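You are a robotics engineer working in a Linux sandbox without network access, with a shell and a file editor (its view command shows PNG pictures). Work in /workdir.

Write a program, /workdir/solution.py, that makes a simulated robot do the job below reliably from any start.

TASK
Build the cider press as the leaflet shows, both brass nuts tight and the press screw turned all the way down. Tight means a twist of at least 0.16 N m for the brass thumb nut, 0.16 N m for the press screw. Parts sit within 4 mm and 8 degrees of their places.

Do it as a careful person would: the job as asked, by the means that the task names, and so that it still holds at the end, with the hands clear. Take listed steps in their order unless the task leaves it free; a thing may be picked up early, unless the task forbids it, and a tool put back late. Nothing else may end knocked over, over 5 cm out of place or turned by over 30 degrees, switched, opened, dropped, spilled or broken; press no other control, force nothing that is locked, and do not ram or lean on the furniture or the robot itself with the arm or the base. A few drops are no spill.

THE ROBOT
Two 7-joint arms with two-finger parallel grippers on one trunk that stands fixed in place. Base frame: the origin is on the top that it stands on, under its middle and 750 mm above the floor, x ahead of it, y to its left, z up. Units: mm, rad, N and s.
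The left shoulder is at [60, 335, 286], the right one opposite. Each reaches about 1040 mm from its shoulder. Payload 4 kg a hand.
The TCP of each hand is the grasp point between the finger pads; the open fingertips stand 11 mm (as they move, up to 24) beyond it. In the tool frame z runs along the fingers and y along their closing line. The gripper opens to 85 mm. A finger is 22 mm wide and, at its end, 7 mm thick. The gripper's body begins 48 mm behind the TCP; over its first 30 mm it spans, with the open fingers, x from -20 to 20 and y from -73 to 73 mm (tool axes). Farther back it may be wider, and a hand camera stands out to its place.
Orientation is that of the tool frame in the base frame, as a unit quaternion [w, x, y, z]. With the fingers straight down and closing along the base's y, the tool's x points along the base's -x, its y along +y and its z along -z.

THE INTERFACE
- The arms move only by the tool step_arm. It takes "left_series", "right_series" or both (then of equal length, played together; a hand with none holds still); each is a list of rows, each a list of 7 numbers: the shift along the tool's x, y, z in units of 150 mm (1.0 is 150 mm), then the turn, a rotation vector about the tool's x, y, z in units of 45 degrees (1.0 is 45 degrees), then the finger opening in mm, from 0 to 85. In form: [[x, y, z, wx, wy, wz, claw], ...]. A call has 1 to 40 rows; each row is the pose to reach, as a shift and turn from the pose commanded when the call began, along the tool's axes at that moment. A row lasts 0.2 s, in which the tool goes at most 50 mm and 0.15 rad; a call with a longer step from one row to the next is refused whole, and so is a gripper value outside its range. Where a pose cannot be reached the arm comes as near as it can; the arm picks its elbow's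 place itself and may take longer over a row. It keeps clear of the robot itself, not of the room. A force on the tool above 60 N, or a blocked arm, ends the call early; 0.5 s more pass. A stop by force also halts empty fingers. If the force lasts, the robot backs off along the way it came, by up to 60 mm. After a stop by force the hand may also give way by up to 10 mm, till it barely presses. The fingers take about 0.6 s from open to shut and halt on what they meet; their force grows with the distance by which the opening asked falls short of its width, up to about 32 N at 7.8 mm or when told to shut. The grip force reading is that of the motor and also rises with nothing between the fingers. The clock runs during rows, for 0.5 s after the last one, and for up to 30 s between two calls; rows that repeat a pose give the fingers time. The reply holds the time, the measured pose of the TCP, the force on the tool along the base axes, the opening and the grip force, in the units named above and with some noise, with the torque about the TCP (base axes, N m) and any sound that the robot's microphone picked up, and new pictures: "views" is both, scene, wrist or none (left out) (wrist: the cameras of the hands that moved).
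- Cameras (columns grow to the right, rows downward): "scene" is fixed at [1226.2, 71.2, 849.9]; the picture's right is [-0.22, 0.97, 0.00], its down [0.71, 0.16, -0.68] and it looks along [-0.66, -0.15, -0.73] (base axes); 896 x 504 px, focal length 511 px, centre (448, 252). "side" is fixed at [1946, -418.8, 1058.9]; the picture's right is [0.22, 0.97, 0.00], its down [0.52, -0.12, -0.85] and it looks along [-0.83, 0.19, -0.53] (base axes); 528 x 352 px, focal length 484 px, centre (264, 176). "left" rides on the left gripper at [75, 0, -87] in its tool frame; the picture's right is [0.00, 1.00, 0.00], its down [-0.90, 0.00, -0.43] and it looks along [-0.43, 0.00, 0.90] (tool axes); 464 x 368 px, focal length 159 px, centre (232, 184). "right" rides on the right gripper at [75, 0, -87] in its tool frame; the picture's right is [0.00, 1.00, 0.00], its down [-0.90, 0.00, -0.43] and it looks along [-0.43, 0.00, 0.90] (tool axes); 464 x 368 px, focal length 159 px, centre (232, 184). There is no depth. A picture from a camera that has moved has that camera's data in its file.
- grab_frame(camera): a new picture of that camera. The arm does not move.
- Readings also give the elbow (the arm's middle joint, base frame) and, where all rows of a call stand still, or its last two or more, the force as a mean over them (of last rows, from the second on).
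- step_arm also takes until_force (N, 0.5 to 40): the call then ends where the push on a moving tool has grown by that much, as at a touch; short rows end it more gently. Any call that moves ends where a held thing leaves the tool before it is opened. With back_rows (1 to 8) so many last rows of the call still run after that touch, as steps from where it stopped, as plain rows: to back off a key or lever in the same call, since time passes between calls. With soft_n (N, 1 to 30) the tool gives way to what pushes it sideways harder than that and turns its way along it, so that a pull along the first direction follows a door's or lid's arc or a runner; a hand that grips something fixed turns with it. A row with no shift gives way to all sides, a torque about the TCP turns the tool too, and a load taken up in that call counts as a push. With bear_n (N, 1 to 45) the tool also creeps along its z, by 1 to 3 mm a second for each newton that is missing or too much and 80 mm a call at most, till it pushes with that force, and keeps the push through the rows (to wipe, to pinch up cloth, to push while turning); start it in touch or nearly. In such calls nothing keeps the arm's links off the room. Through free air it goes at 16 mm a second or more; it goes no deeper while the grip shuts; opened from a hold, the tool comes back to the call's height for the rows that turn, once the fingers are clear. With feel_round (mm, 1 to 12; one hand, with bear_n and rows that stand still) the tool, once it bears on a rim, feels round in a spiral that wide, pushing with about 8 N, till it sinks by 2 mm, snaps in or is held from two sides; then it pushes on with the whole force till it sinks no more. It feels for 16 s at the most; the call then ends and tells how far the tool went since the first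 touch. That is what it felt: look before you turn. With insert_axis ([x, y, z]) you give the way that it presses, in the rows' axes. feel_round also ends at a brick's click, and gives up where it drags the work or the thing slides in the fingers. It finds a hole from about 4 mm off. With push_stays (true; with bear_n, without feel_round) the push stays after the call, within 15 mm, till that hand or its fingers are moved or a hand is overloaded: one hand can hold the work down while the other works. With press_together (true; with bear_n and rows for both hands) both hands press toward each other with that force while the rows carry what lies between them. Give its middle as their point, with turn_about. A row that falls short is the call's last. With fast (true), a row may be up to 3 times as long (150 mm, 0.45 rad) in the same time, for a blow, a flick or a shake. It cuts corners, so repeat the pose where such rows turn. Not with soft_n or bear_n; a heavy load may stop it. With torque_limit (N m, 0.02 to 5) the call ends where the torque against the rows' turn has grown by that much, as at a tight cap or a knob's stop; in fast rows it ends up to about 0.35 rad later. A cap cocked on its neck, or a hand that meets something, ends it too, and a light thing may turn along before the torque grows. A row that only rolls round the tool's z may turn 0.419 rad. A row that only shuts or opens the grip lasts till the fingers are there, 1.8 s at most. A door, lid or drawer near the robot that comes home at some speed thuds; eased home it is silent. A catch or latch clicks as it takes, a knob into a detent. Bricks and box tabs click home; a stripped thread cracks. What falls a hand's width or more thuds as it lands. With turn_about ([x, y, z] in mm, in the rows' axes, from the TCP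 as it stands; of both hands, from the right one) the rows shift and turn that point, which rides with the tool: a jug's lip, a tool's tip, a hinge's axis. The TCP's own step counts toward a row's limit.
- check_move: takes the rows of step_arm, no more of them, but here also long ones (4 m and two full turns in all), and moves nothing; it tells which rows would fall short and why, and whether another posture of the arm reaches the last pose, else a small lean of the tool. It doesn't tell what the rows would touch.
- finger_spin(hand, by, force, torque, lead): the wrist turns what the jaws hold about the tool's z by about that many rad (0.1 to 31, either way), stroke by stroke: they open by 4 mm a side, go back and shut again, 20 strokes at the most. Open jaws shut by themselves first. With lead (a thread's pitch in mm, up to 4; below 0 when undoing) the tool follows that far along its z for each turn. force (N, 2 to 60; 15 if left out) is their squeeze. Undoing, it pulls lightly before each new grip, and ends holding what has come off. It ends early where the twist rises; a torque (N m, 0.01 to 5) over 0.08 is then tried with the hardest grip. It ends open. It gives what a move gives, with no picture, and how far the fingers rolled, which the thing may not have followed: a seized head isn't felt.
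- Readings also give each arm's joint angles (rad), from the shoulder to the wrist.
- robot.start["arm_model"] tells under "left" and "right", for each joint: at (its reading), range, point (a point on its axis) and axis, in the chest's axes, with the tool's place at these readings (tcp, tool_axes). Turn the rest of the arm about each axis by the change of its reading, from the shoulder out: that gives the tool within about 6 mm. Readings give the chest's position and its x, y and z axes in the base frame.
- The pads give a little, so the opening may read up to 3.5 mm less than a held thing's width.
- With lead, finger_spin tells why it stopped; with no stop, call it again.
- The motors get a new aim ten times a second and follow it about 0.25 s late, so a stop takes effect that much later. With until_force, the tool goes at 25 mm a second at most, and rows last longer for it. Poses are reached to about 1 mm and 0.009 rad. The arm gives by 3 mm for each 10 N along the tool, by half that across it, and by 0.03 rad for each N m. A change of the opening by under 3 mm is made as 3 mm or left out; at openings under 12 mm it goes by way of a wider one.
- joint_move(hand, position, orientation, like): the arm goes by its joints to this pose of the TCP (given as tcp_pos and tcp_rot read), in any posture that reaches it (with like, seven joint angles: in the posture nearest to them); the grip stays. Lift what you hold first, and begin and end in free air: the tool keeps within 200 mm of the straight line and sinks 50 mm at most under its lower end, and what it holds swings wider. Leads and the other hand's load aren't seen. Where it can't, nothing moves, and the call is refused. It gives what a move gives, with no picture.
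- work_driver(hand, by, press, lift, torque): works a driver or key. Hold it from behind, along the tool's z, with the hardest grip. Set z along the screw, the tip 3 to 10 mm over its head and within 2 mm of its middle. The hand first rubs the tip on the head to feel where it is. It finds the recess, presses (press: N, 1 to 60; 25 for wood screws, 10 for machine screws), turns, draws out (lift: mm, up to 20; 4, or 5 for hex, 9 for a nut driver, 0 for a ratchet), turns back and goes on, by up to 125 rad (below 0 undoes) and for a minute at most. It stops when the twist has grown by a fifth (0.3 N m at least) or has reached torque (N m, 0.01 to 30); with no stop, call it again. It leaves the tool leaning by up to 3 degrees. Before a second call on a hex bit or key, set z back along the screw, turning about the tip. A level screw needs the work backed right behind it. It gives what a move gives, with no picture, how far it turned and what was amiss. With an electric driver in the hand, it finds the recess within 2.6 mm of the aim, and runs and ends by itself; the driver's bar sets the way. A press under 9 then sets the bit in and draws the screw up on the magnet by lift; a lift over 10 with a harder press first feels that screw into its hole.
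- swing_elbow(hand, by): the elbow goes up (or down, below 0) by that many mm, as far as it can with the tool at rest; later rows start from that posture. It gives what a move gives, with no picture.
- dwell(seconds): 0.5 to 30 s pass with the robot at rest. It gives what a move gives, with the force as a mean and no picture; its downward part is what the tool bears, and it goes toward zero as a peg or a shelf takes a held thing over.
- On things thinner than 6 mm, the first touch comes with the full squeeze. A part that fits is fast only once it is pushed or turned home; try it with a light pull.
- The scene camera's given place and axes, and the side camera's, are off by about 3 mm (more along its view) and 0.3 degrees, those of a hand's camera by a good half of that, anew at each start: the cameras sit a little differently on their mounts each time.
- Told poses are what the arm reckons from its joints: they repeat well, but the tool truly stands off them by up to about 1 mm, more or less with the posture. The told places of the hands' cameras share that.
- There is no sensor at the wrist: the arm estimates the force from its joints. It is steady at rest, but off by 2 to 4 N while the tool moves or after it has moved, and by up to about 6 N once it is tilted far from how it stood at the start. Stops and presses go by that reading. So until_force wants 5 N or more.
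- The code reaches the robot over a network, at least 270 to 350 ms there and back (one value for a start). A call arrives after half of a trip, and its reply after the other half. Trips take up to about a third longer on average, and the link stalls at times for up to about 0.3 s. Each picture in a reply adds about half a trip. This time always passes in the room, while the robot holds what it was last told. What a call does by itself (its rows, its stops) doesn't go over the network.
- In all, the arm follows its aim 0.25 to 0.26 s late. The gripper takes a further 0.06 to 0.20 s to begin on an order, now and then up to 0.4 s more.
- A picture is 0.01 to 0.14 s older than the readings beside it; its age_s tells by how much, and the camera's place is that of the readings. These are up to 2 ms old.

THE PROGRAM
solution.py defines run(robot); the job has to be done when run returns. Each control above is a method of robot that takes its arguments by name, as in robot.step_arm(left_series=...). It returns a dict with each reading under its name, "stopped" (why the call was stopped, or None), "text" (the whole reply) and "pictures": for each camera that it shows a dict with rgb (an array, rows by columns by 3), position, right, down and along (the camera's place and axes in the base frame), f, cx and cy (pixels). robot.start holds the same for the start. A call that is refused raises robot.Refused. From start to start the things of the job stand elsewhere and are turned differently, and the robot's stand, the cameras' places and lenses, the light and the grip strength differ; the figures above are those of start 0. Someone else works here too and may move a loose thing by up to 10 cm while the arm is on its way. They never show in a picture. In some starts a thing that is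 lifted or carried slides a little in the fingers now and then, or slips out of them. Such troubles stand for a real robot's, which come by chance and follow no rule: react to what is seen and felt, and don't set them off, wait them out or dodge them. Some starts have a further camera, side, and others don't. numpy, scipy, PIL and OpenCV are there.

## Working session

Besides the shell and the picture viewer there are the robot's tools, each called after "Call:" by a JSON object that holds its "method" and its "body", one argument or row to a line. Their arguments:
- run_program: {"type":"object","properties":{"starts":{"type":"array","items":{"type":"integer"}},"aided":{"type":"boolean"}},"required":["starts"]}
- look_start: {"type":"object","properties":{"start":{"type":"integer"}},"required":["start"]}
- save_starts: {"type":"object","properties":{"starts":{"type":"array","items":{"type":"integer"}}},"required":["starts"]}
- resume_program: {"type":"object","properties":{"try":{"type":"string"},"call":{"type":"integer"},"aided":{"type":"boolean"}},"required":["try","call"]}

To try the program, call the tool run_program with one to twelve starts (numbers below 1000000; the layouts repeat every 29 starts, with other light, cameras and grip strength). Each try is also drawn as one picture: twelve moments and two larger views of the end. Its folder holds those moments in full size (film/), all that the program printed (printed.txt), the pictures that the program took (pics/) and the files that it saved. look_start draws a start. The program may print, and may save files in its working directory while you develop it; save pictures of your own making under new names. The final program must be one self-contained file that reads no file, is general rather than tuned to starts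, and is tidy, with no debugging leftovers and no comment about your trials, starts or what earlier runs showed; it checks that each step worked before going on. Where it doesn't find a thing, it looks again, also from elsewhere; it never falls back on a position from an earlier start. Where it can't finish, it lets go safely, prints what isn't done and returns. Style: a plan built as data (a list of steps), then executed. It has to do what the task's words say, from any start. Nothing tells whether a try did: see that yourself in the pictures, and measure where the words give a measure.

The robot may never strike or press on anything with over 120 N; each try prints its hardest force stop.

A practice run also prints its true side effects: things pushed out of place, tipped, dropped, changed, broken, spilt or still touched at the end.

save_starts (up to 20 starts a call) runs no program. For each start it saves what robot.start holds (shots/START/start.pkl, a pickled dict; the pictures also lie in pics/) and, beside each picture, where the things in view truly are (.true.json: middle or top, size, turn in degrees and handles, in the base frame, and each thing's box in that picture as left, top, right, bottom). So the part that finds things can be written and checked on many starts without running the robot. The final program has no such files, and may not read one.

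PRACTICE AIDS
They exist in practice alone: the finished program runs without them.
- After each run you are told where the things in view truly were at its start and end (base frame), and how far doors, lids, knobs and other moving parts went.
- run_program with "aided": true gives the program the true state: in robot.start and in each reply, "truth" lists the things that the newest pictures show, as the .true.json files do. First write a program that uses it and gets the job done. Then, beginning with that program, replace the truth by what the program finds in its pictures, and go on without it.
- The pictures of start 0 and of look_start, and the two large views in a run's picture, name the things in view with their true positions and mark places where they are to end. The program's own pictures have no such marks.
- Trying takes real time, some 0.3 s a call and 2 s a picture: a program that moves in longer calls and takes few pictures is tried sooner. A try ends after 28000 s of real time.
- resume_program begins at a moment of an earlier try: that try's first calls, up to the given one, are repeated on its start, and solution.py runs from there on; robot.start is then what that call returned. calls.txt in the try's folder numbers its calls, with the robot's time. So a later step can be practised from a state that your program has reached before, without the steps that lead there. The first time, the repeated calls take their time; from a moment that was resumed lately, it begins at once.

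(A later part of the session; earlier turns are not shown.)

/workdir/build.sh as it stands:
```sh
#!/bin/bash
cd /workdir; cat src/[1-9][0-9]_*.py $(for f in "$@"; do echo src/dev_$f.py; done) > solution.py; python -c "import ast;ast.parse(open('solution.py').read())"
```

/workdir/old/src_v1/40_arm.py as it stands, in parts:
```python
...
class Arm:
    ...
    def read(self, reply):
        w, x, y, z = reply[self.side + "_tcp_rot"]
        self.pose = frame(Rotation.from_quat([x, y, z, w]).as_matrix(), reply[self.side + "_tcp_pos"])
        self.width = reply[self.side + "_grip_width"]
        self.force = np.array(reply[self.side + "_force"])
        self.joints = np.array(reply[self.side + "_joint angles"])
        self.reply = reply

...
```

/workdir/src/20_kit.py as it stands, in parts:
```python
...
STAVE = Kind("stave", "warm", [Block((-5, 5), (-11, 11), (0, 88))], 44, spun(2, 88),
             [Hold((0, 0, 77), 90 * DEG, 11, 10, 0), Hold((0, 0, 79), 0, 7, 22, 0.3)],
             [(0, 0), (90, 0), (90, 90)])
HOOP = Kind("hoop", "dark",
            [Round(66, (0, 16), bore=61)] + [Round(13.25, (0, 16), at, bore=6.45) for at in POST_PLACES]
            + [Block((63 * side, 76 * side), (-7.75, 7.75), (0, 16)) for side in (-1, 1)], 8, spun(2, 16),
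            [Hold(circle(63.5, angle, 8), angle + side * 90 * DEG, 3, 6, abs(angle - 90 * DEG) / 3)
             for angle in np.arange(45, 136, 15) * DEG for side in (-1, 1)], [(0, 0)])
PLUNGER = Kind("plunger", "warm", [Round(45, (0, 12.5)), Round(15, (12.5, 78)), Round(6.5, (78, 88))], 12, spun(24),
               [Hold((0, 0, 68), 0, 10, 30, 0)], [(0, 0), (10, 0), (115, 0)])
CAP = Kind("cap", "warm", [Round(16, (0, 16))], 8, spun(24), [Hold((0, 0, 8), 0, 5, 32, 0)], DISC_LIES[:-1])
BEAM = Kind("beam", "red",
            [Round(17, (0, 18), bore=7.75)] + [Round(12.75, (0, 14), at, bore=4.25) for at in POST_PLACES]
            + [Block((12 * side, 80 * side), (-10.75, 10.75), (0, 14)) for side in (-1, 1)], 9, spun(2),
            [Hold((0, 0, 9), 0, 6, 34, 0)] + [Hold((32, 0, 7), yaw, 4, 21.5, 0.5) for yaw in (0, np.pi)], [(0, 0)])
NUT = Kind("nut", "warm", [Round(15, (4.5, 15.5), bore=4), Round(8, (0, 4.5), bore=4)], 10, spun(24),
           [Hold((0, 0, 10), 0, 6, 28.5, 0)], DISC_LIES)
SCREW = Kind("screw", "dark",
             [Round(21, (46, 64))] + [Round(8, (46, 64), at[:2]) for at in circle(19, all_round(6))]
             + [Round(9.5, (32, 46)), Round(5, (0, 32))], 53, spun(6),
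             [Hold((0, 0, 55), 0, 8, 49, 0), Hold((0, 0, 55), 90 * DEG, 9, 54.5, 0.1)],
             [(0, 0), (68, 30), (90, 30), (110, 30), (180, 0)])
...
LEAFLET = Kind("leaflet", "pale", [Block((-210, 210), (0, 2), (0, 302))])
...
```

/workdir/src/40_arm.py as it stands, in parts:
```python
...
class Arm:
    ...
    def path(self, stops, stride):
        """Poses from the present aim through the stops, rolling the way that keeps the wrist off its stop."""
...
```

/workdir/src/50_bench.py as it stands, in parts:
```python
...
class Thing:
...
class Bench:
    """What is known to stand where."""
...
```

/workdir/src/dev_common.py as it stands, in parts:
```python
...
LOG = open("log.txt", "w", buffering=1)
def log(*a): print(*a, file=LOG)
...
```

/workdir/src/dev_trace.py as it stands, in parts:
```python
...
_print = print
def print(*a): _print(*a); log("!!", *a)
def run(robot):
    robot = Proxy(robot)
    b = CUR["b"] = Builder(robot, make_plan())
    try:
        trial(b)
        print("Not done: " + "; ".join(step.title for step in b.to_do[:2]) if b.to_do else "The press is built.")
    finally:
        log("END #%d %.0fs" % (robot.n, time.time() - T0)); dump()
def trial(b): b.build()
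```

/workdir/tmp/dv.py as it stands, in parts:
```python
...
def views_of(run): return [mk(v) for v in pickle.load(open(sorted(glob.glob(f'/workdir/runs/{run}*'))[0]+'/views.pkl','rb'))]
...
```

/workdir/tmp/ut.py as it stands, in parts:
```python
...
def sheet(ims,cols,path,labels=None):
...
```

Call:
{"method": "run_program", "body": {
  "starts": [0,7,2]
}}

```text
start 0: the program crashed; ended at 31 s after 11 calls; force stops 0; side effects: none; picture: runs/018_start0/film.png
truly, at the start (base frame, mm): oak stave middle [283.0, -304.0, 53.0], turned 45.0 degrees; oak stave middle [313.0, -274.0, 53.0], turned 45.0 degrees; oak stave middle [342.0, -245.0, 53.0], turned 45.0 degrees; oak stave middle [372.0, -215.0, 53.0], turned 45.0 degrees; oak stave middle [241.0, -262.0, 53.0], turned 45.0 degrees; oak stave middle [270.0, -232.0, 53.0], turned 45.0 degrees; oak stave middle [300.0, -202.0, 53.0], turned 45.0 degrees; oak stave middle [330.0, -172.0, 53.0], turned 45.0 degrees; oak stave middle [198.0, -219.0, 53.0], turned 45.0 degrees; oak stave middle [228.0, -189.0, 53.0], turned 45.0 degrees; oak stave middle [257.0, -160.0, 53.0], turned 45.0 degrees; oak stave middle [287.0, -130.0, 53.0], turned 45.0 degrees; iron hoop middle [635.0, 235.0, 17.0], turned 45.0 degrees; oak plunger middle [322.0, -60.0, 53.0], turned 45.0 degrees; thrust cap middle [792.0, 101.0, 17.0], turned 62.0 degrees; press beam middle [716.0, 154.0, 18.0], turned 45.0 degrees
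truly, at the end (base frame, mm): oak stave middle [283.0, -304.0, 53.0], turned 45.0 degrees; oak stave middle [313.0, -274.0, 53.0], turned 45.0 degrees; oak stave middle [342.0, -245.0, 53.0], turned 45.0 degrees; oak stave middle [372.0, -215.0, 53.0], turned 45.0 degrees; oak stave middle [241.0, -262.0, 53.0], turned 45.0 degrees; oak stave middle [270.0, -232.0, 53.0], turned 45.0 degrees; oak stave middle [300.0, -202.0, 53.0], turned 45.0 degrees; oak stave middle [330.0, -172.0, 53.0], turned 45.0 degrees; oak stave middle [198.0, -219.0, 53.0], turned 45.0 degrees; oak stave middle [228.0, -189.0, 53.0], turned 45.0 degrees; oak stave middle [257.0, -160.0, 53.0], turned 45.0 degrees; oak stave middle [287.0, -130.0, 53.0], turned 45.0 degrees; iron hoop middle [635.0, 235.0, 17.0], turned 45.0 degrees; oak plunger middle [322.0, -60.0, 53.0], turned 45.0 degrees; thrust cap middle [792.0, 101.0, 17.0], turned 62.0 degrees; press beam middle [716.0, 154.0, 18.0], turned 45.0 degrees
Traceback (most recent call last):
  File "solution.py", line 1513, in run
    trial(b)
    ~~~~~^^^
  File "solution.py", line 1517, in trial
    def trial(b): b.build()
                  ~~~~~~~^^
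  File "solution.py", line 1378, in build
    self.survey(self.wanted, self.get_bearings())
                             ~~~~~~~~~~~~~~~~~^^
  File "solution.py", line 1157, in get_bearings
    return [view for arm in self.arms for view in self.calibrate(arm)]
                                                  ~~~~~~~~~~~~~~^^^^^
  File "solution.py", line 1464, in new
    if after: after(out, pre, time.time() - t, *a, **k)
              ~~~~~^^^^^^^^^^^^^^^^^^^^^^^^^^^^^^^^^^^^
  File "solution.py", line 1475, in <lambda>
    wrap(Worker, "calibrate", lambda o, p, t, w, A: log("FIT", A.side, untwist(w.bench.press) * [1,1,1,1,1,1000], untwist(A.mount) * [1,1,1,1000,1000,1000]))
                                                    ~~~^^^^^^^^^^^^^^^^^^^^^^^^^^^^^^^^^^^^^^^^^^^^^^^^^^^^^^^^^^^^^^^^^^^^^^^^^^^^^^^^^^^^^^^^^^^^^^^^^^^^^
  File "solution.py", line 1423, in log
    def log(*a): print(*a, file=LOG)
                 ~~~~~^^^^^^^^^^^^^^
TypeError: print() got an unexpected keyword argument 'file'

During handling of the above exception, another exception occurred:

Traceback (most recent call last):
  File "solution.py", line 1516, in run
    log("END #%d %.0fs" % (robot.n, time.time() - T0)); dump()
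    ~~~^^^^^^^^^^^^^^^^^^^^^^^^^^^^^^^^^^^^^^^^^^^^^^^
  File "solution.py", line 1423, in log
    def log(*a): print(*a, file=LOG)
                 ~~~~~^^^^^^^^^^^^^^
TypeError: print() got an unexpected keyword argument 'file'

start 7: the program crashed; ended at 32 s after 11 calls; force stops 0; side effects: none; picture: runs/018_start7/film.png
truly, at the start (base frame, mm): oak stave middle [283.0, -304.0, 53.0], turned 45.0 degrees; oak stave middle [313.0, -274.0, 53.0], turned 45.0 degrees; oak stave middle [342.0, -245.0, 53.0], turned 45.0 degrees; oak stave middle [372.0, -215.0, 53.0], turned 45.0 degrees; oak stave middle [240.0, -262.0, 53.0], turned 45.0 degrees; oak stave middle [270.0, -232.0, 53.0], turned 45.0 degrees; oak stave middle [300.0, -202.0, 53.0], turned 45.0 degrees; oak stave middle [330.0, -173.0, 53.0], turned 45.0 degrees; oak stave middle [198.0, -219.0, 53.0], turned 45.0 degrees; oak stave middle [228.0, -190.0, 53.0], turned 45.0 degrees; oak stave middle [257.0, -160.0, 53.0], turned 45.0 degrees; oak stave middle [287.0, -130.0, 53.0], turned 45.0 degrees; iron hoop middle [635.0, 235.0, 17.0], turned 45.0 degrees; oak plunger middle [322.0, -60.0, 53.0], turned 45.0 degrees; thrust cap middle [743.0, 41.0, 15.0], turned 42.0 degrees; press beam middle [716.0, 154.0, 18.0], turned 45.0 degrees
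truly, at the end (base frame, mm): oak stave middle [283.0, -304.0, 53.0], turned 45.0 degrees; oak stave middle [313.0, -274.0, 53.0], turned 45.0 degrees; oak stave middle [342.0, -245.0, 53.0], turned 45.0 degrees; oak stave middle [372.0, -215.0, 53.0], turned 45.0 degrees; oak stave middle [240.0, -262.0, 53.0], turned 45.0 degrees; oak stave middle [270.0, -232.0, 53.0], turned 45.0 degrees; oak stave middle [300.0, -202.0, 53.0], turned 45.0 degrees; oak stave middle [330.0, -173.0, 53.0], turned 45.0 degrees; oak stave middle [198.0, -219.0, 53.0], turned 45.0 degrees; oak stave middle [228.0, -190.0, 53.0], turned 45.0 degrees; oak stave middle [257.0, -160.0, 53.0], turned 45.0 degrees; oak stave middle [287.0, -130.0, 53.0], turned 45.0 degrees; iron hoop middle [635.0, 235.0, 17.0], turned 45.0 degrees; oak plunger middle [322.0, -60.0, 53.0], turned 45.0 degrees; thrust cap middle [743.0, 41.0, 15.0], turned 42.0 degrees; press beam middle [716.0, 154.0, 18.0], turned 45.0 degrees
Traceback (most recent call last):
  File "solution.py", line 1513, in run
    trial(b)
    ~~~~~^^^
  File "solution.py", line 1517, in trial
    def trial(b): b.build()
                  ~~~~~~~^^
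  File "solution.py", line 1378, in build
    self.survey(self.wanted, self.get_bearings())
                             ~~~~~~~~~~~~~~~~~^^
  File "solution.py", line 1157, in get_bearings
    return [view for arm in self.arms for view in self.calibrate(arm)]
                                                  ~~~~~~~~~~~~~~^^^^^
  File "solution.py", line 1464, in new
    if after: after(out, pre, time.time() - t, *a, **k)
              ~~~~~^^^^^^^^^^^^^^^^^^^^^^^^^^^^^^^^^^^^
  File "solution.py", line 1475, in <lambda>
    wrap(Worker, "calibrate", lambda o, p, t, w, A: log("FIT", A.side, untwist(w.bench.press) * [1,1,1,1,1,1000], untwist(A.mount) * [1,1,1,1000,1000,1000]))
                                                    ~~~^^^^^^^^^^^^^^^^^^^^^^^^^^^^^^^^^^^^^^^^^^^^^^^^^^^^^^^^^^^^^^^^^^^^^^^^^^^^^^^^^^^^^^^^^^^^^^^^^^^^^
  File "solution.py", line 1423, in log
    def log(*a): print(*a, file=LOG)
                 ~~~~~^^^^^^^^^^^^^^
TypeError: print() got an unexpected keyword argument 'file'

During handling of the above exception, another exception occurred:

Traceback (most recent call last):
  File "solution.py", line 1516, in run
    log("END #%d %.0fs" % (robot.n, time.time() - T0)); dump()
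    ~~~^^^^^^^^^^^^^^^^^^^^^^^^^^^^^^^^^^^^^^^^^^^^^^^
  File "solution.py", line 1423, in log
    def log(*a): print(*a, file=LOG)
                 ~~~~~^^^^^^^^^^^^^^
TypeError: print() got an unexpected keyword argument 'file'

start 2: the program crashed; ended at 32 s after 11 calls; force stops 0; side effects: none; picture: runs/018_start2/film.png
truly, at the start (base frame, mm): oak stave middle [283.0, -304.0, 53.0], turned 45.0 degrees; oak stave middle [313.0, -274.0, 53.0], turned 45.0 degrees; oak stave middle [342.0, -245.0, 53.0], turned 45.0 degrees; oak stave middle [372.0, -215.0, 53.0], turned 45.0 degrees; oak stave middle [241.0, -262.0, 53.0], turned 45.0 degrees; oak stave middle [270.0, -232.0, 53.0], turned 45.0 degrees; oak stave middle [300.0, -202.0, 53.0], turned 45.0 degrees; oak stave middle [330.0, -172.0, 53.0], turned 45.0 degrees; oak stave middle [198.0, -219.0, 53.0], turned 45.0 degrees; oak stave middle [228.0, -189.0, 53.0], turned 45.0 degrees; oak stave middle [257.0, -160.0, 53.0], turned 45.0 degrees; oak stave middle [287.0, -130.0, 53.0], turned 45.0 degrees; iron hoop middle [635.0, 235.0, 17.0], turned 45.0 degrees; oak plunger middle [322.0, -60.0, 53.0], turned 45.0 degrees; thrust cap middle [674.0, -33.0, 14.0], turned -143.0 degrees; press beam middle [716.0, 154.0, 18.0], turned 45.0 degrees
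truly, at the end (base frame, mm): oak stave middle [283.0, -304.0, 53.0], turned 45.0 degrees; oak stave middle [313.0, -274.0, 53.0], turned 45.0 degrees; oak stave middle [342.0, -245.0, 53.0], turned 45.0 degrees; oak stave middle [372.0, -215.0, 53.0], turned 45.0 degrees; oak stave middle [241.0, -262.0, 53.0], turned 45.0 degrees; oak stave middle [270.0, -232.0, 53.0], turned 45.0 degrees; oak stave middle [300.0, -202.0, 53.0], turned 45.0 degrees; oak stave middle [330.0, -172.0, 53.0], turned 45.0 degrees; oak stave middle [198.0, -219.0, 53.0], turned 45.0 degrees; oak stave middle [228.0, -189.0, 53.0], turned 45.0 degrees; oak stave middle [257.0, -160.0, 53.0], turned 45.0 degrees; oak stave middle [287.0, -130.0, 53.0], turned 45.0 degrees; iron hoop middle [635.0, 235.0, 17.0], turned 45.0 degrees; oak plunger middle [322.0, -60.0, 53.0], turned 45.0 degrees; thrust cap middle [674.0, -33.0, 14.0], turned -143.0 degrees; press beam middle [716.0, 154.0, 18.0], turned 45.0 degrees
Traceback (most recent call last):
  File "solution.py", line 1513, in run
    trial(b)
    ~~~~~^^^
  File "solution.py", line 1517, in trial
    def trial(b): b.build()
                  ~~~~~~~^^
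  File "solution.py", line 1378, in build
    self.survey(self.wanted, self.get_bearings())
                             ~~~~~~~~~~~~~~~~~^^
  File "solution.py", line 1157, in get_bearings
    return [view for arm in self.arms for view in self.calibrate(arm)]
                                                  ~~~~~~~~~~~~~~^^^^^
  File "solution.py", line 1464, in new
    if after: after(out, pre, time.time() - t, *a, **k)
              ~~~~~^^^^^^^^^^^^^^^^^^^^^^^^^^^^^^^^^^^^
  File "solution.py", line 1475, in <lambda>
    wrap(Worker, "calibrate", lambda o, p, t, w, A: log("FIT", A.side, untwist(w.bench.press) * [1,1,1,1,1,1000], untwist(A.mount) * [1,1,1,1000,1000,1000]))
                                                    ~~~^^^^^^^^^^^^^^^^^^^^^^^^^^^^^^^^^^^^^^^^^^^^^^^^^^^^^^^^^^^^^^^^^^^^^^^^^^^^^^^^^^^^^^^^^^^^^^^^^^^^^
  File "solution.py", line 1423, in log
    def log(*a): print(*a, file=LOG)
                 ~~~~~^^^^^^^^^^^^^^
TypeError: print() got an unexpected keyword argument 'file'

During handling of the above exception, another exception occurred:

Traceback (most recent call last):
  File "solution.py", line 1516, in run
    log("END #%d %.0fs" % (robot.n, time.time() - T0)); dump()
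    ~~~^^^^^^^^^^^^^^^^^^^^^^^^^^^^^^^^^^^^^^^^^^^^^^^
  File "solution.py", line 1423, in log
    def log(*a): print(*a, file=LOG)
                 ~~~~~^^^^^^^^^^^^^^
TypeError: print() got an unexpected keyword argument 'file'
```

```bash
cd /workdir && python - <<'E'
import re
p='src/dev_common.py'; s=open(p).read()
s=s.replace("def log(*a): print(*a, file=LOG)","import builtins, traceback\ndef log(*a): builtins.print(*a, file=LOG)")
open(p,'w').write(s)
p='src/dev_trace.py'; s=open(p).read()
s=s.replace('''    finally:
        log("END''','''    except Exception as e:
        log(traceback.format_exc()); _print("CRASH", repr(e)[:200])
    finally:
        log("END''')
open(p,'w').write(s)
E
./build.sh common trace
```

```text
(no output)
```

Call:
{"method": "run_program", "body": {
  "starts": [7]
}}

```text
start 7: the program ran to its end; ended at 675 s after 229 calls; force stops 0; side effects: none; picture: runs/019_start7/film.png
truly, at the start (base frame, mm): oak stave middle [283.0, -304.0, 53.0], turned 45.0 degrees; oak stave middle [313.0, -274.0, 53.0], turned 45.0 degrees; oak stave middle [342.0, -245.0, 53.0], turned 45.0 degrees; oak stave middle [372.0, -215.0, 53.0], turned 45.0 degrees; oak stave middle [240.0, -262.0, 53.0], turned 45.0 degrees; oak stave middle [270.0, -232.0, 53.0], turned 45.0 degrees; oak stave middle [300.0, -202.0, 53.0], turned 45.0 degrees; oak stave middle [330.0, -173.0, 53.0], turned 45.0 degrees; oak stave middle [198.0, -219.0, 53.0], turned 45.0 degrees; oak stave middle [228.0, -190.0, 53.0], turned 45.0 degrees; oak stave middle [257.0, -160.0, 53.0], turned 45.0 degrees; oak stave middle [287.0, -130.0, 53.0], turned 45.0 degrees; iron hoop middle [635.0, 235.0, 17.0], turned 45.0 degrees; oak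 plunger middle [322.0, -60.0, 53.0], turned 45.0 degrees; thrust cap middle [743.0, 41.0, 15.0], turned 42.0 degrees; press beam middle [716.0, 154.0, 18.0], turned 45.0 degrees
truly, at the end (base frame, mm): oak stave middle [283.0, -304.0, 53.0], turned 45.0 degrees; oak stave middle [438.0, 37.0, 71.0], turned 150.0 degrees; oak stave middle [458.0, -35.0, 71.0], turned 60.0 degrees; oak stave middle [511.0, 57.0, 71.0], turned 60.0 degrees; oak stave middle [240.0, -262.0, 53.0], turned 45.0 degrees; oak stave middle [431.0, 11.0, 71.0], turned 0.0 degrees; oak stave middle [485.0, 64.0, 71.0], turned 90.0 degrees; oak stave middle [530.0, 37.0, 71.0], turned 30.0 degrees; oak stave middle [198.0, -219.0, 53.0], turned 45.0 degrees; oak stave middle [228.0, -190.0, 53.0], turned 45.0 degrees; oak stave middle [458.0, 56.0, 71.0], turned -60.0 degrees; oak stave middle [438.0, -16.0, 71.0], turned 30.0 degrees; iron hoop middle [635.0, 235.0, 17.0], turned 45.0 degrees; oak plunger middle [322.0, -60.0, 53.0], turned 45.0 degrees; thrust cap middle [743.0, 41.0, 15.0], turned 42.0 degrees; press beam middle [716.0, 154.0, 18.0], turned 45.0 degrees
set stave 7: the left arm was stopped: stopped in row 3 (left hand): the force on the tool changed by as much as was asked; the commanded pose now lies on the row's line, as far along as the tool got
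set stave 7: the stave slipped out of the fingers
set stave 9: there is no way to take the stave
set stave 9: the left arm fell short of its pose
set stave 9: the left arm fell short of its pose
CRASH Trouble('the left arm fell short of its pose')
```

```bash
cd /workdir && cut -c1-210 runs/019_start7/log.txt | head -230
```

```text
FIT left [484.83  10.95   0.     0.     0.   785.54] [0.   0.5  3.32 0.82 2.68 0.74]
FIT right [484.98  10.99   0.     0.     0.   785.86] [-1.73 -0.1  -0.05 -0.7   0.52  1.55]
    off [-0.22 -2.    1.6 ] [-1.75 -0.96  1.15] [-0.6   0.1  -0.32  1.52  0.03  1.51  1.28]
  locate hoop(265.1,52.1,17.0 t0 a-110 y0.0) 0.62 2.0s
  locate hoop(371.0,-17.7,17.0 t0 a117 y127.5) 0.09 2.0s
  locate hoop(160.2,122.9,17.0 t0 a146 y174.1) 0.08 2.0s
  locate hoop(365.0,129.8,17.0 t0 a84 y1.5) 0.11 1.6s
  locate beam(265.0,-61.9,18.0 t0 a-62 y-0.0) 0.66 1.5s
  locate plunger(-165.4,65.2,21.0 t0 a-66 y20.0) 0.51 2.3s
  locate plunger(-227.0,1.9,21.0 t0 a0 y-0.0) 0.00 1.6s
  locate plunger(-244.5,-57.5,21.0 t0 a0 y-0.0) 0.00 1.6s
  locate plunger(-333.7,35.4,12.0 t0 a0 y-0.0) 0.00 1.2s
  locate screw(-165.1,-69.9,62.0 t0 a-46 y60.0) 0.66 3.0s
  locate screw(179.0,36.9,62.0 t0 a0 y-0.0) 0.00 2.7s
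  locate screw(327.7,35.2,62.0 t0 a0 y-0.0) 0.00 2.6s
  locate screw(-209.0,-71.1,36.1 t110 a-72 y48.1) 0.14 2.6s
  locate nut(429.7,-86.7,10.0 t0 a-1 y-0.0) 0.72 1.1s
  locate cap(428.8,-86.5,8.0 t0 a-80 y0.0) 0.52 0.7s
  locate nut(204.6,-161.8,15.5 t26 a-94 y-90.0) 0.41 0.9s
  locate cap(204.1,-160.8,15.1 t30 a-92 y-90.0) 0.70 0.7s
  locate nut(290.1,-143.2,19.0 t0 a121 y0.1) 0.68 1.0s
  locate cap(290.1,-143.0,17.0 t0 a-63 y-150.0) 0.55 0.8s
  locate nut(-161.8,-50.8,23.3 t102 a90 y-89.9) 0.49 1.1s
  locate cap(-160.3,-62.1,20.4 t14 a58 y60.0) 0.33 0.9s
  locate nut(334.6,74.7,24.0 t61 a29 y30.0) 0.18 0.9s
  locate cap(333.3,76.5,26.8 t62 a57 y60.1) 0.23 0.7s
  locate nut(-221.5,52.2,22.4 t47 a179 y-180.0) 0.28 1.0s
  locate cap(-221.8,49.3,17.0 t0 a0 y-0.0) 0.00 0.9s
STOCK 49s 12 ['hoop(265.1,52.1,17.0 t0 a-110 y0.0)', 'beam(265.0,-61.9,18.0 t0 a-62 y-0.0)', 'plunger(-165.4,65.2,21.0 t0 a-66 y20.0)', 'screw(-165.1,-69.9,62.0 t0 a-46 y60.0)', 'nut(429.7,-86.7,10.0 t0 a-1 y-0
== set stave 1  #39 117s
  locate stave(-239.5,-79.7,53.0 t0 a-101 y3.3) 0.56 0.5s
  plan left w10 tip [-0.    1.54 65.7 ] lean 7/8 ease 1.00/1.00 -> stave(51.2,13.7,71.0 t0 a0 y15.0) 0.2s
  take_hold stave sup 0.36 d [ 0.64 -0.74  0.08] [-0.36 -0.01  2.7 ] 1
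  width 9.9
  see_load stave sup 0.59 d [ 0.51 -0.42 -0.  ] [ 0.01 -0.09 -0.  ] 1
  sieve [ 0.12  0.03 -0.06]
  feel touch [51.69 13.42 27.07] left 5.1 F [0.1, -0.6, 0.9]
== set stave 2  #55 172s
  locate stave(-239.6,-20.5,53.0 t0 a149 y-3.2) 0.63 0.4s
  plan left w10 tip [-0.   -1.54 65.7 ] lean 7/8 ease 1.00/1.00 -> stave(51.2,-13.7,71.0 t0 a0 y-15.0) 0.2s
  take_hold stave sup 0.56 d [-0.88  0.09  0.12] [-1.01  0.01 -7.69] 1
  width 9.9
  see_load stave sup 0.52 d [ 0.29 -0.07  0.01] [ 0.  -0.5 -0. ] 1
  sieve [-0.33  0.32 -0.01]
  feel touch [ 50.18 -13.57  26.62] left 4.6 F [1.4, -2.2, 0.2]
== set stave 3  #71 216s
  locate stave(-239.3,40.6,53.0 t0 a-44 y0.2) 0.48 0.5s
  plan left w10 tip [-0.    1.54 65.7 ] lean 7/8 ease 1.00/1.00 -> stave(-51.2,13.7,71.0 t0 a0 y-15.0) 0.2s
  take_hold stave sup 0.35 d [ 0.43 -0.58  0.06] [ 0.31  0.   -2.4 ] 1
  width 9.9
  see_load stave sup 0.67 d [-0.12 -0.07  0.01] [ 0.    0.52 -0.  ] 1
  sieve [-0.18 -0.16  0.04]
  feel touch [-51.32  13.78  27.13] left 5.1 F [-1.0, -0.2, 1.6]
== set stave 4  #87 256s
  locate stave(-285.7,-79.4,53.0 t0 a-87 y-2.3) 0.37 0.5s
  plan right w10 tip [-0.   -1.54 65.7 ] lean 8/8 ease 1.00/1.00 -> stave(-51.2,-13.7,71.0 t0 a0 y15.0) 0.3s
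  take_hold stave sup 0.50 d [ 0.04 -2.96 -0.01] [-0.36  0.   -2.75] 1
  width 9.9
  see_load stave sup 0.57 d [-0.03 -0.25  0.  ] [ 0.01 -0.02 -0.  ] 1
  sieve [ 0.21  0.02 -0.09]
  feel touch [-51.24 -14.02  26.9 ] left 4.9 F [-1.6, 1.1, 3.5]
== set stave 5  #104 302s
  locate stave(-280.9,-19.9,53.0 t0 a-32 y4.9) 0.46 0.5s
  plan left w10 tip [-0.  0. 66.] lean 0/0 ease 1.00/1.00 -> stave(37.5,37.5,71.0 t0 a0 y45.0) 0.0s
  take_hold stave sup 0.43 d [ 0.66  0.86 -0.  ] [0.   0.01 2.23] 1
  width 9.9
  see_load stave sup 0.63 d [-0.45  0.07  0.  ] [-0.   -0.18  0.  ] 1
  sieve [-0.01 -0.07 -0.01]
  feel touch [37.75 37.48 26.8 ] left 4.8 F [-1.4, -2.7, 0.3]
== set stave 6  #121 346s
  locate stave(-282.0,39.8,53.0 t0 a-154 y-5.1) 0.48 0.5s
  plan left w10 tip [-0.  0. 66.] lean 0/0 ease 1.00/1.00 -> stave(13.7,51.2,71.0 t0 a0 y-105.0) 0.0s
  take_hold stave sup 0.47 d [ 0.53 -0.31 -0.  ] [ 0.   -0.   -0.91] 1
  width 9.9
  see_load stave sup 0.52 d [-0.68 -0.   -0.  ] [-0.   -0.48  0.  ] 1
  sieve [ 0.07 -0.09 -0.06]
  feel touch [13.62 50.64 27.4 ] left 5.4 F [-0.6, -2.5, 0.7]
== set stave 7  #137 391s
    off [-0.51 -2.28 -0.35] [ 2.73 -0.73 -1.76] [ 1.13  0.92  0.03  0.98 -0.02  1.24  0.99]
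  locate stave(-323.3,-79.7,53.0 t0 a-28 y1.6) 0.49 0.5s
  plan left w10 tip [-0.  0. 66.] lean 0/0 ease 0.86/1.00 -> stave(-13.7,51.2,71.0 t0 a0 y-75.0) 0.1s
  take_hold stave sup 0.44 d [-0.15  1.05 -0.  ] [ 0.01 -0.01 -5.09] 1
  width 10.9
!! set stave 7: the left arm was stopped: stopped in row 3 (left hand): the force on the tool changed by as much as was asked; the commanded pose now lies on the row's line, as far along as the tool got
   #147 step_arm t=414.5 stopped in row 6 (left hand): the held thing left the tool; the commanded pose is now the measured one
!! set stave 7: the stave slipped out of the fingers
    off [-1.49 -0.35  3.76] [ 4.35 -5.75  0.02] [ 1.29  0.94  0.37  0.72 -0.29  1.49 -0.38]
    off [ 1.77  0.17 -0.36] [0.   2.83 2.83] [ 0.38  0.81  0.67  1.05 -0.48  1.42  1.77]
  locate hoop(265.2,51.9,17.0 t0 a-78 y0.0) 0.66 2.3s
  locate hoop(370.6,-18.7,17.0 t0 a122 y28.9) 0.08 1.5s
  locate hoop(365.6,129.6,17.0 t0 a-126 y10.0) 0.10 1.4s
  locate hoop(160.9,122.8,17.0 t0 a161 y174.7) 0.09 2.4s
  locate beam(265.1,-62.0,18.0 t0 a-87 y0.2) 0.65 1.7s
  locate plunger(-165.1,65.2,21.0 t0 a-87 y-0.0) 0.57 2.2s
  locate plunger(-335.5,30.1,21.0 t0 a0 y-0.0) 0.00 1.2s
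  locate plunger(-319.8,-45.2,12.0 t0 a0 y-0.0) 0.00 0.9s
  locate plunger(-312.8,21.3,21.0 t0 a0 y-0.0) 0.00 0.9s
  locate screw(-165.1,-69.9,62.0 t0 a-56 y60.0) 0.61 2.4s
  locate screw(329.4,33.4,62.0 t0 a0 y-0.0) 0.00 2.2s
  locate screw(189.5,40.4,62.0 t0 a0 y-0.0) 0.00 3.0s
  locate screw(582.3,-261.5,62.9 t3 a145 y29.3) 0.18 0.7s
  locate nut(429.8,-86.8,10.0 t0 a-91 y-150.0) 0.69 0.8s
  locate cap(427.3,-86.7,14.4 t31 a175 y180.0) 0.52 0.6s
  locate nut(203.7,-161.3,18.8 t29 a-88 y-90.0) 0.40 1.0s
  locate cap(204.4,-161.4,14.7 t30 a-89 y-90.0) 0.69 0.8s
  locate nut(290.3,-143.3,19.0 t0 a96 y0.1) 0.64 1.2s
  locate cap(290.5,-143.1,17.0 t0 a-92 y-0.0) 0.53 0.8s
  locate nut(-159.5,-52.8,23.7 t61 a-61 y-60.0) 0.23 0.8s
  locate cap(-161.6,-55.5,21.0 t15 a-62 y-60.0) 0.12 0.6s
  locate nut(333.0,73.6,24.1 t65 a31 y30.0) 0.29 0.7s
  locate cap(333.1,75.0,26.4 t64 a58 y60.1) 0.16 0.6s
  locate nut(213.7,30.0,23.4 t93 a-148 y31.2) 0.29 0.9s
  locate cap(217.9,23.6,24.4 t92 a-150 y29.8) 0.28 0.8s
STOCK 40s 6 ['hoop(265.2,51.9,17.0 t0 a-78 y0.0)', 'beam(265.1,-62.0,18.0 t0 a-87 y0.2)', 'plunger(-165.1,65.2,21.0 t0 a-87 y-0.0)', 'screw(-165.1,-69.9,62.0 t0 a-56 y60.0)', 'nut(429.8,-86.8,10.0 t0 a-91 y-150
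== set stave 7  #168 501s
  locate stave(-323.3,-79.9,53.0 t0 a20 y2.7) 0.53 0.5s
  plan left w10 tip [-0.  0. 66.] lean 0/0 ease 0.86/1.00 -> stave(-13.7,51.2,71.0 t0 a0 y105.0) 0.1s
  take_hold stave sup 0.39 d [ 0.94 -0.25 -0.  ] [-0.   -0.   -0.61] 1
  width 9.9
  see_load stave sup 0.63 d [-0.   -0.04 -0.  ] [ 0.  -0.3 -0. ] 1
  sieve [-0.18 -0.11 -0.08]
  feel touch [-13.99  51.04  27.1 ] left 5.1 F [-0.6, -2.7, 1.9]
== set stave 8  #184 563s
  locate stave(-323.2,-20.2,53.0 t0 a-66 y0.7) 0.47 0.5s
  plan left w10 tip [-0.  0. 66.] lean 0/0 ease 1.00/1.00 -> stave(-37.5,37.5,71.0 t0 a0 y-45.0) 0.0s
  take_hold stave sup 0.41 d [ 0.74 -0.25  0.  ] [ 0.   -0.   -1.06] 1
  width 9.9
  see_load stave sup 0.41 d [-0.66 -0.05  0.  ] [ 0.   -0.63 -0.  ] 1
  sieve [ 0.03 -0.01  0.06]
  feel touch [-37.73  37.48  26.9 ] left 4.9 F [-1.2, -1.8, 0.9]
== set stave 9  #201 607s
  locate stave(-324.3,25.1,21.1 t91 a90 y-179.9) 0.45 0.5s
  plan none 0.5s 4
  plan none 0.5s 16
!! set stave 9: there is no way to take the stave
    off [-0.    1.66  0.  ] [ 3.67 -2.55 -0.61] [-0.9   0.15 -0.68  1.5   0.09  1.53  1.22]
  locate hoop(265.1,52.0,17.0 t0 a-48 y0.0) 0.65 2.2s
  locate hoop(371.1,-17.4,17.0 t0 a145 y127.7) 0.09 1.5s
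  locate hoop(350.9,137.9,16.8 t6 a7 y89.7) 0.15 1.2s
  locate hoop(171.4,-33.5,17.0 t0 a-101 y84.8) 0.17 1.7s
  locate beam(264.9,-61.7,18.0 t0 a-60 y0.1) 0.64 1.5s
  locate plunger(-164.9,65.4,21.0 t0 a-91 y20.0) 0.57 2.1s
  locate plunger(-5.2,105.7,50.0 t113 a89 y-90.0) 0.19 1.8s
  locate plunger(-335.4,-5.0,12.0 t0 a0 y-0.0) 0.00 0.9s
  locate plunger(-335.5,30.0,21.0 t0 a0 y-0.0) 0.00 1.2s
  locate screw(-164.9,-70.0,62.0 t0 a-5 y59.8) 0.62 2.2s
  locate screw(327.7,35.2,62.0 t0 a0 y-0.0) 0.00 2.0s
  locate screw(189.5,40.4,62.0 t0 a0 y-0.0) 0.00 2.7s
  locate screw(582.0,-262.2,63.0 t3 a76 y17.8) 0.20 0.7s
  locate nut(429.2,-86.3,10.0 t0 a-64 y90.0) 0.67 0.8s
  locate cap(429.0,-86.3,8.0 t0 a-45 y-0.0) 0.53 0.6s
  locate nut(204.1,-161.5,18.6 t29 a-88 y-90.0) 0.41 0.9s
  locate cap(204.3,-161.0,14.9 t31 a-91 y-90.0) 0.68 0.8s
  locate nut(290.0,-143.1,19.0 t0 a119 y30.1) 0.60 1.1s
  locate cap(290.1,-143.0,17.0 t0 a-65 y-0.0) 0.52 0.8s
  locate nut(-159.6,-54.3,25.2 t59 a-90 y-90.0) 0.26 0.7s
  locate cap(-161.3,-56.1,21.2 t15 a-63 y-60.0) 0.12 0.6s
  locate nut(332.8,72.9,24.3 t65 a32 y30.0) 0.25 0.7s
  locate cap(332.3,74.9,26.3 t62 a57 y60.1) 0.16 0.6s
  locate nut(1.0,90.1,23.9 t59 a-90 y-90.0) 0.26 1.0s
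  locate cap(4.0,95.9,27.7 t59 a-91 y-90.0) 0.24 0.8s
STOCK 38s 6 ['hoop(265.1,52.0,17.0 t0 a-48 y0.0)', 'beam(264.9,-61.7,18.0 t0 a-60 y0.1)', 'plunger(-164.9,65.4,21.0 t0 a-91 y20.0)', 'screw(-164.9,-70.0,62.0 t0 a-5 y59.8)', 'nut(429.2,-86.3,10.0 t0 a-64 y90.0)
== set stave 9  #226 692s
   #227 step_arm t=671.7 left hand out of reach, approached as far as the arm can: row 10 (row 10: joint 1 at its end (1 is at the shoulder); short by 32.0 mm and 0.035 rad)
    off [-373.94  -71.89  -91.15] [ 191.6   -70.47 -304.68] [ 3.06 -1.09  1.58  1.33  1.29  1.61  0.54]
!! set stave 9: the left arm fell short of its pose
   #228 step_arm t=673.4 left hand out of reach, approached as far as the arm can: row 3 (row 3: joint 1 at its end (1 is at the shoulder); short by 7.0 mm and 0.0 rad)
    off [-0.46  4.42 28.84] [-0.08 -0.86 -8.39] [ 3.06 -1.07  1.57  1.29  1.28  1.63  0.55]
!! set stave 9: the left arm fell short of its pose
   #229 step_arm t=674.7 left hand out of reach, approached as far as the arm can: row 2 (row 2: joint 1 at its end (1 is at the shoulder); short by 5.0 mm and 0.0 rad)
    off [-0.08  6.87 34.96] [ 3.39  5.3  -0.6 ] [ 3.06 -1.06  1.56  1.28  1.27  1.64  0.56]
Traceback (most recent call last):
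  File "solution.py", line 1514, in run
    trial(b)
    ~~~~~^^^
  File "solution.py", line 1520, in trial
    def trial(b): b.build()
                  ~~~~~~~^^
  File "solution.py", line 1391, in build
    self.recover()
    ~~~~~~~~~~~~^^
  File "solution.py", line 1373, in recover
    arm.play(arm.path([arm.raised(arm.aim, arm.aim[2, 3] + APPROACH)], 8.0), until_force=25)
    ~~~~~~~~^^^^^^^^^^^^^^^^^^^^^^^^^^^^^^^^^^^^^^^^^^^^^^^^^^^^^^^^^^^^^^^^^^^^^^^^^^^^^^^^
  File "solution.py", line 691, in play
    raise Trouble(f"the {self.side} arm fell short of its pose")
<run_path>.Trouble: the left arm fell short of its pose

END #229 716s
```

```bash
cd /workdir && cat > tmp/tv.py <<'E'
# usage: tv.py RUN TAGREGEX STEPREGEX [half] : shows traced views with the believed things drawn
from dv import *
import re
KINDS={k.name:k for k in (STAVE,HOOP,PLUNGER,CAP,BEAM,NUT,SCREW)}
def bench_of(v):
    d=v.d; B=Bench(); B.press=d['press']
    B.loose=[Thing(KINDS[n],p) for n,p in d['loose']]; B.seated=[Thing(KINDS[n],p) for n,p in d['seated']]
    B.leaflet=Thing(LEAFLET,d['leaflet']) if d['leaflet'] is not None else None
    return B
def pick(run,tag,step):
    return [v for v in views_of(run) if re.search(tag,v.tag) and re.search(step,v.d['step'])]
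if __name__=='__main__':
    V=pick(*sys.argv[1:4]); ims=[]
    for v in V:
        im=np.clip(v.rgb,0,255).astype('u1')
        ims.append(Image.fromarray(im))
    cols=2 if len(ims)<=4 else 3 if len(ims)<=9 else 4 if len(ims)<=16 else 6
    w=1480//cols
    sheet([i.resize((w,int(i.height*w/i.width)),Image.LANCZOS) for i in ims],cols,'/workdir/tmp/a.png',["%s %s #%d"%(v.tag,v.d['step'][-12:],v.d['call']) for v in V])
E
cd tmp && python tv.py 019_start7 'examine|take_hold|place' 'stave [479]' ; sed -n 215,229p ../runs/019_start7/calls.txt | cut -c1-200
```

```text
215 615.1 s step_arm
216 618.6 s step_arm
217 619.6 s step_arm
218 623.9 s step_arm
219 624.9 s step_arm
220 629.7 s step_arm
221 633.1 s step_arm
222 634.1 s step_arm
223 636.4 s step_arm
224 637.4 s step_arm
225 637.9 s grab_frame
226 638.3 s grab_frame
227 671.7 s step_arm
228 673.4 s step_arm
229 674.7 s step_arm
```

View /workdir/tmp/a.png

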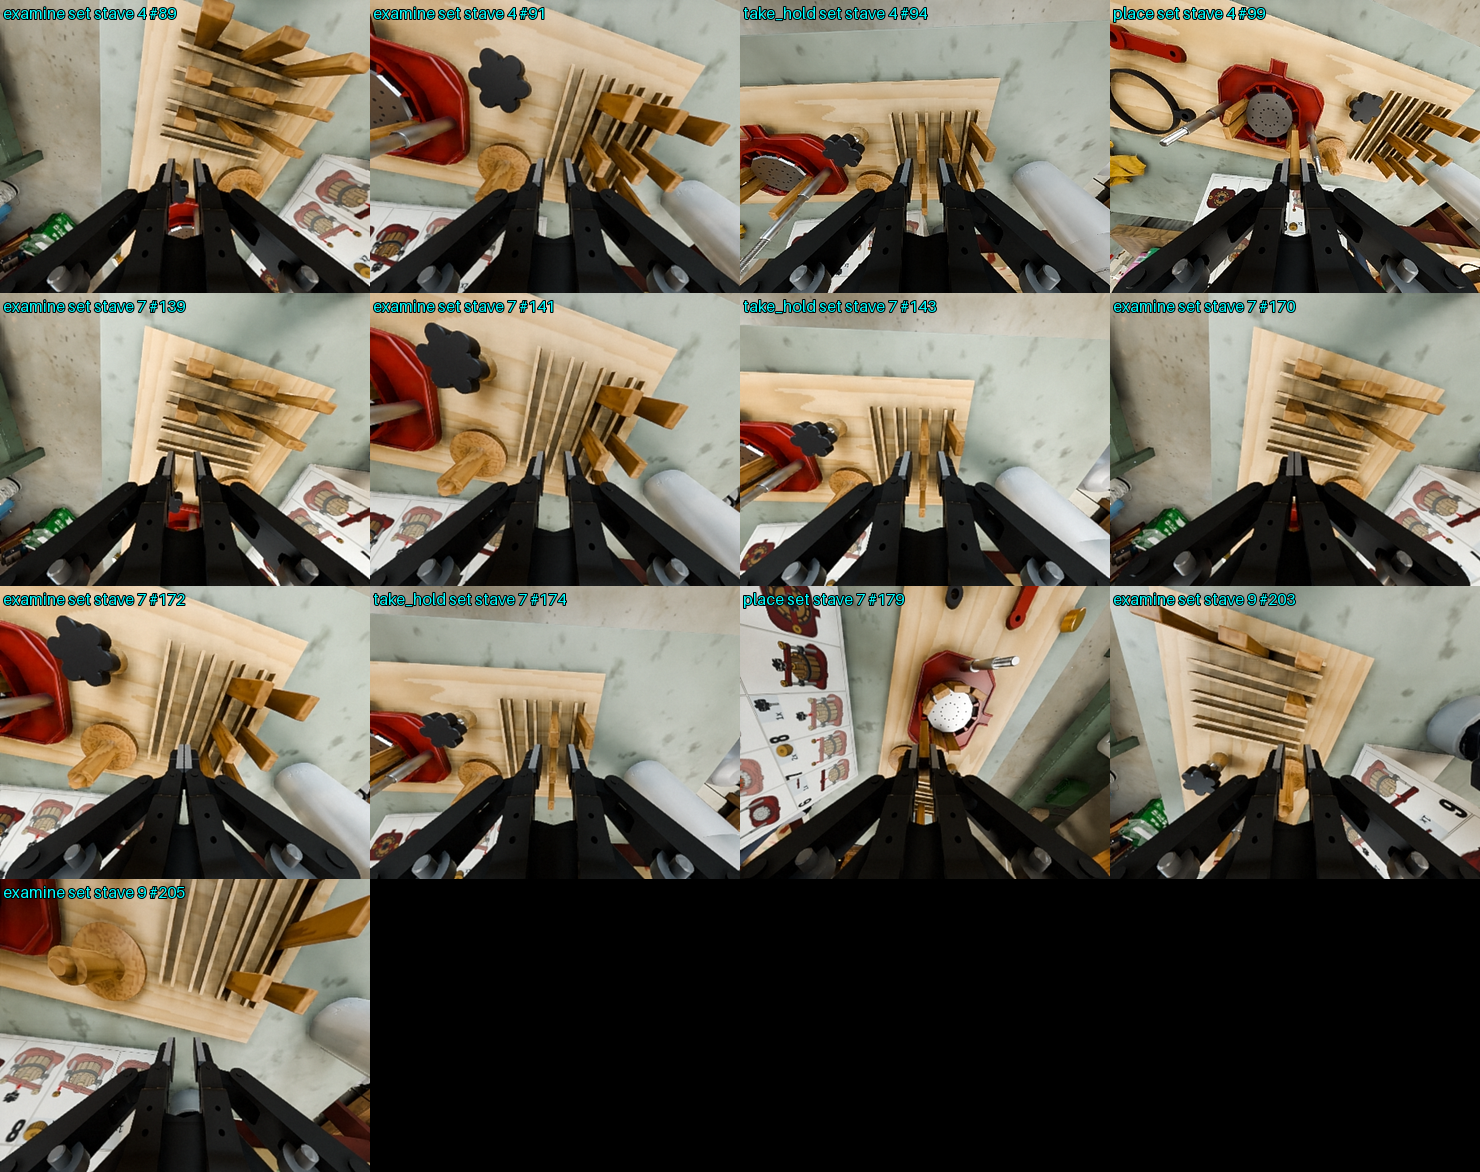

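```bash
cd /workdir && python - <<'E'
import sys; sys.path.insert(0,'tmp')
from ut import *
ims=[]
for s in (0,4,9,13,17,23):
    f=glob.glob(f'shots/{s}/pics/*scene.png')[0]; ims.append(Image.open(f).resize((740,416)))
sheet(ims,2,'tmp/a.png',[0,4,9,13,17,23])
E
ls shots | head -40 | tr '\n' ' '
```

```text
0 1 10 11 12 13 14 15 16 17 18 19 2 20 21 22 23 24 25 26 27 28 3 4 5 6 7 8 9 
```

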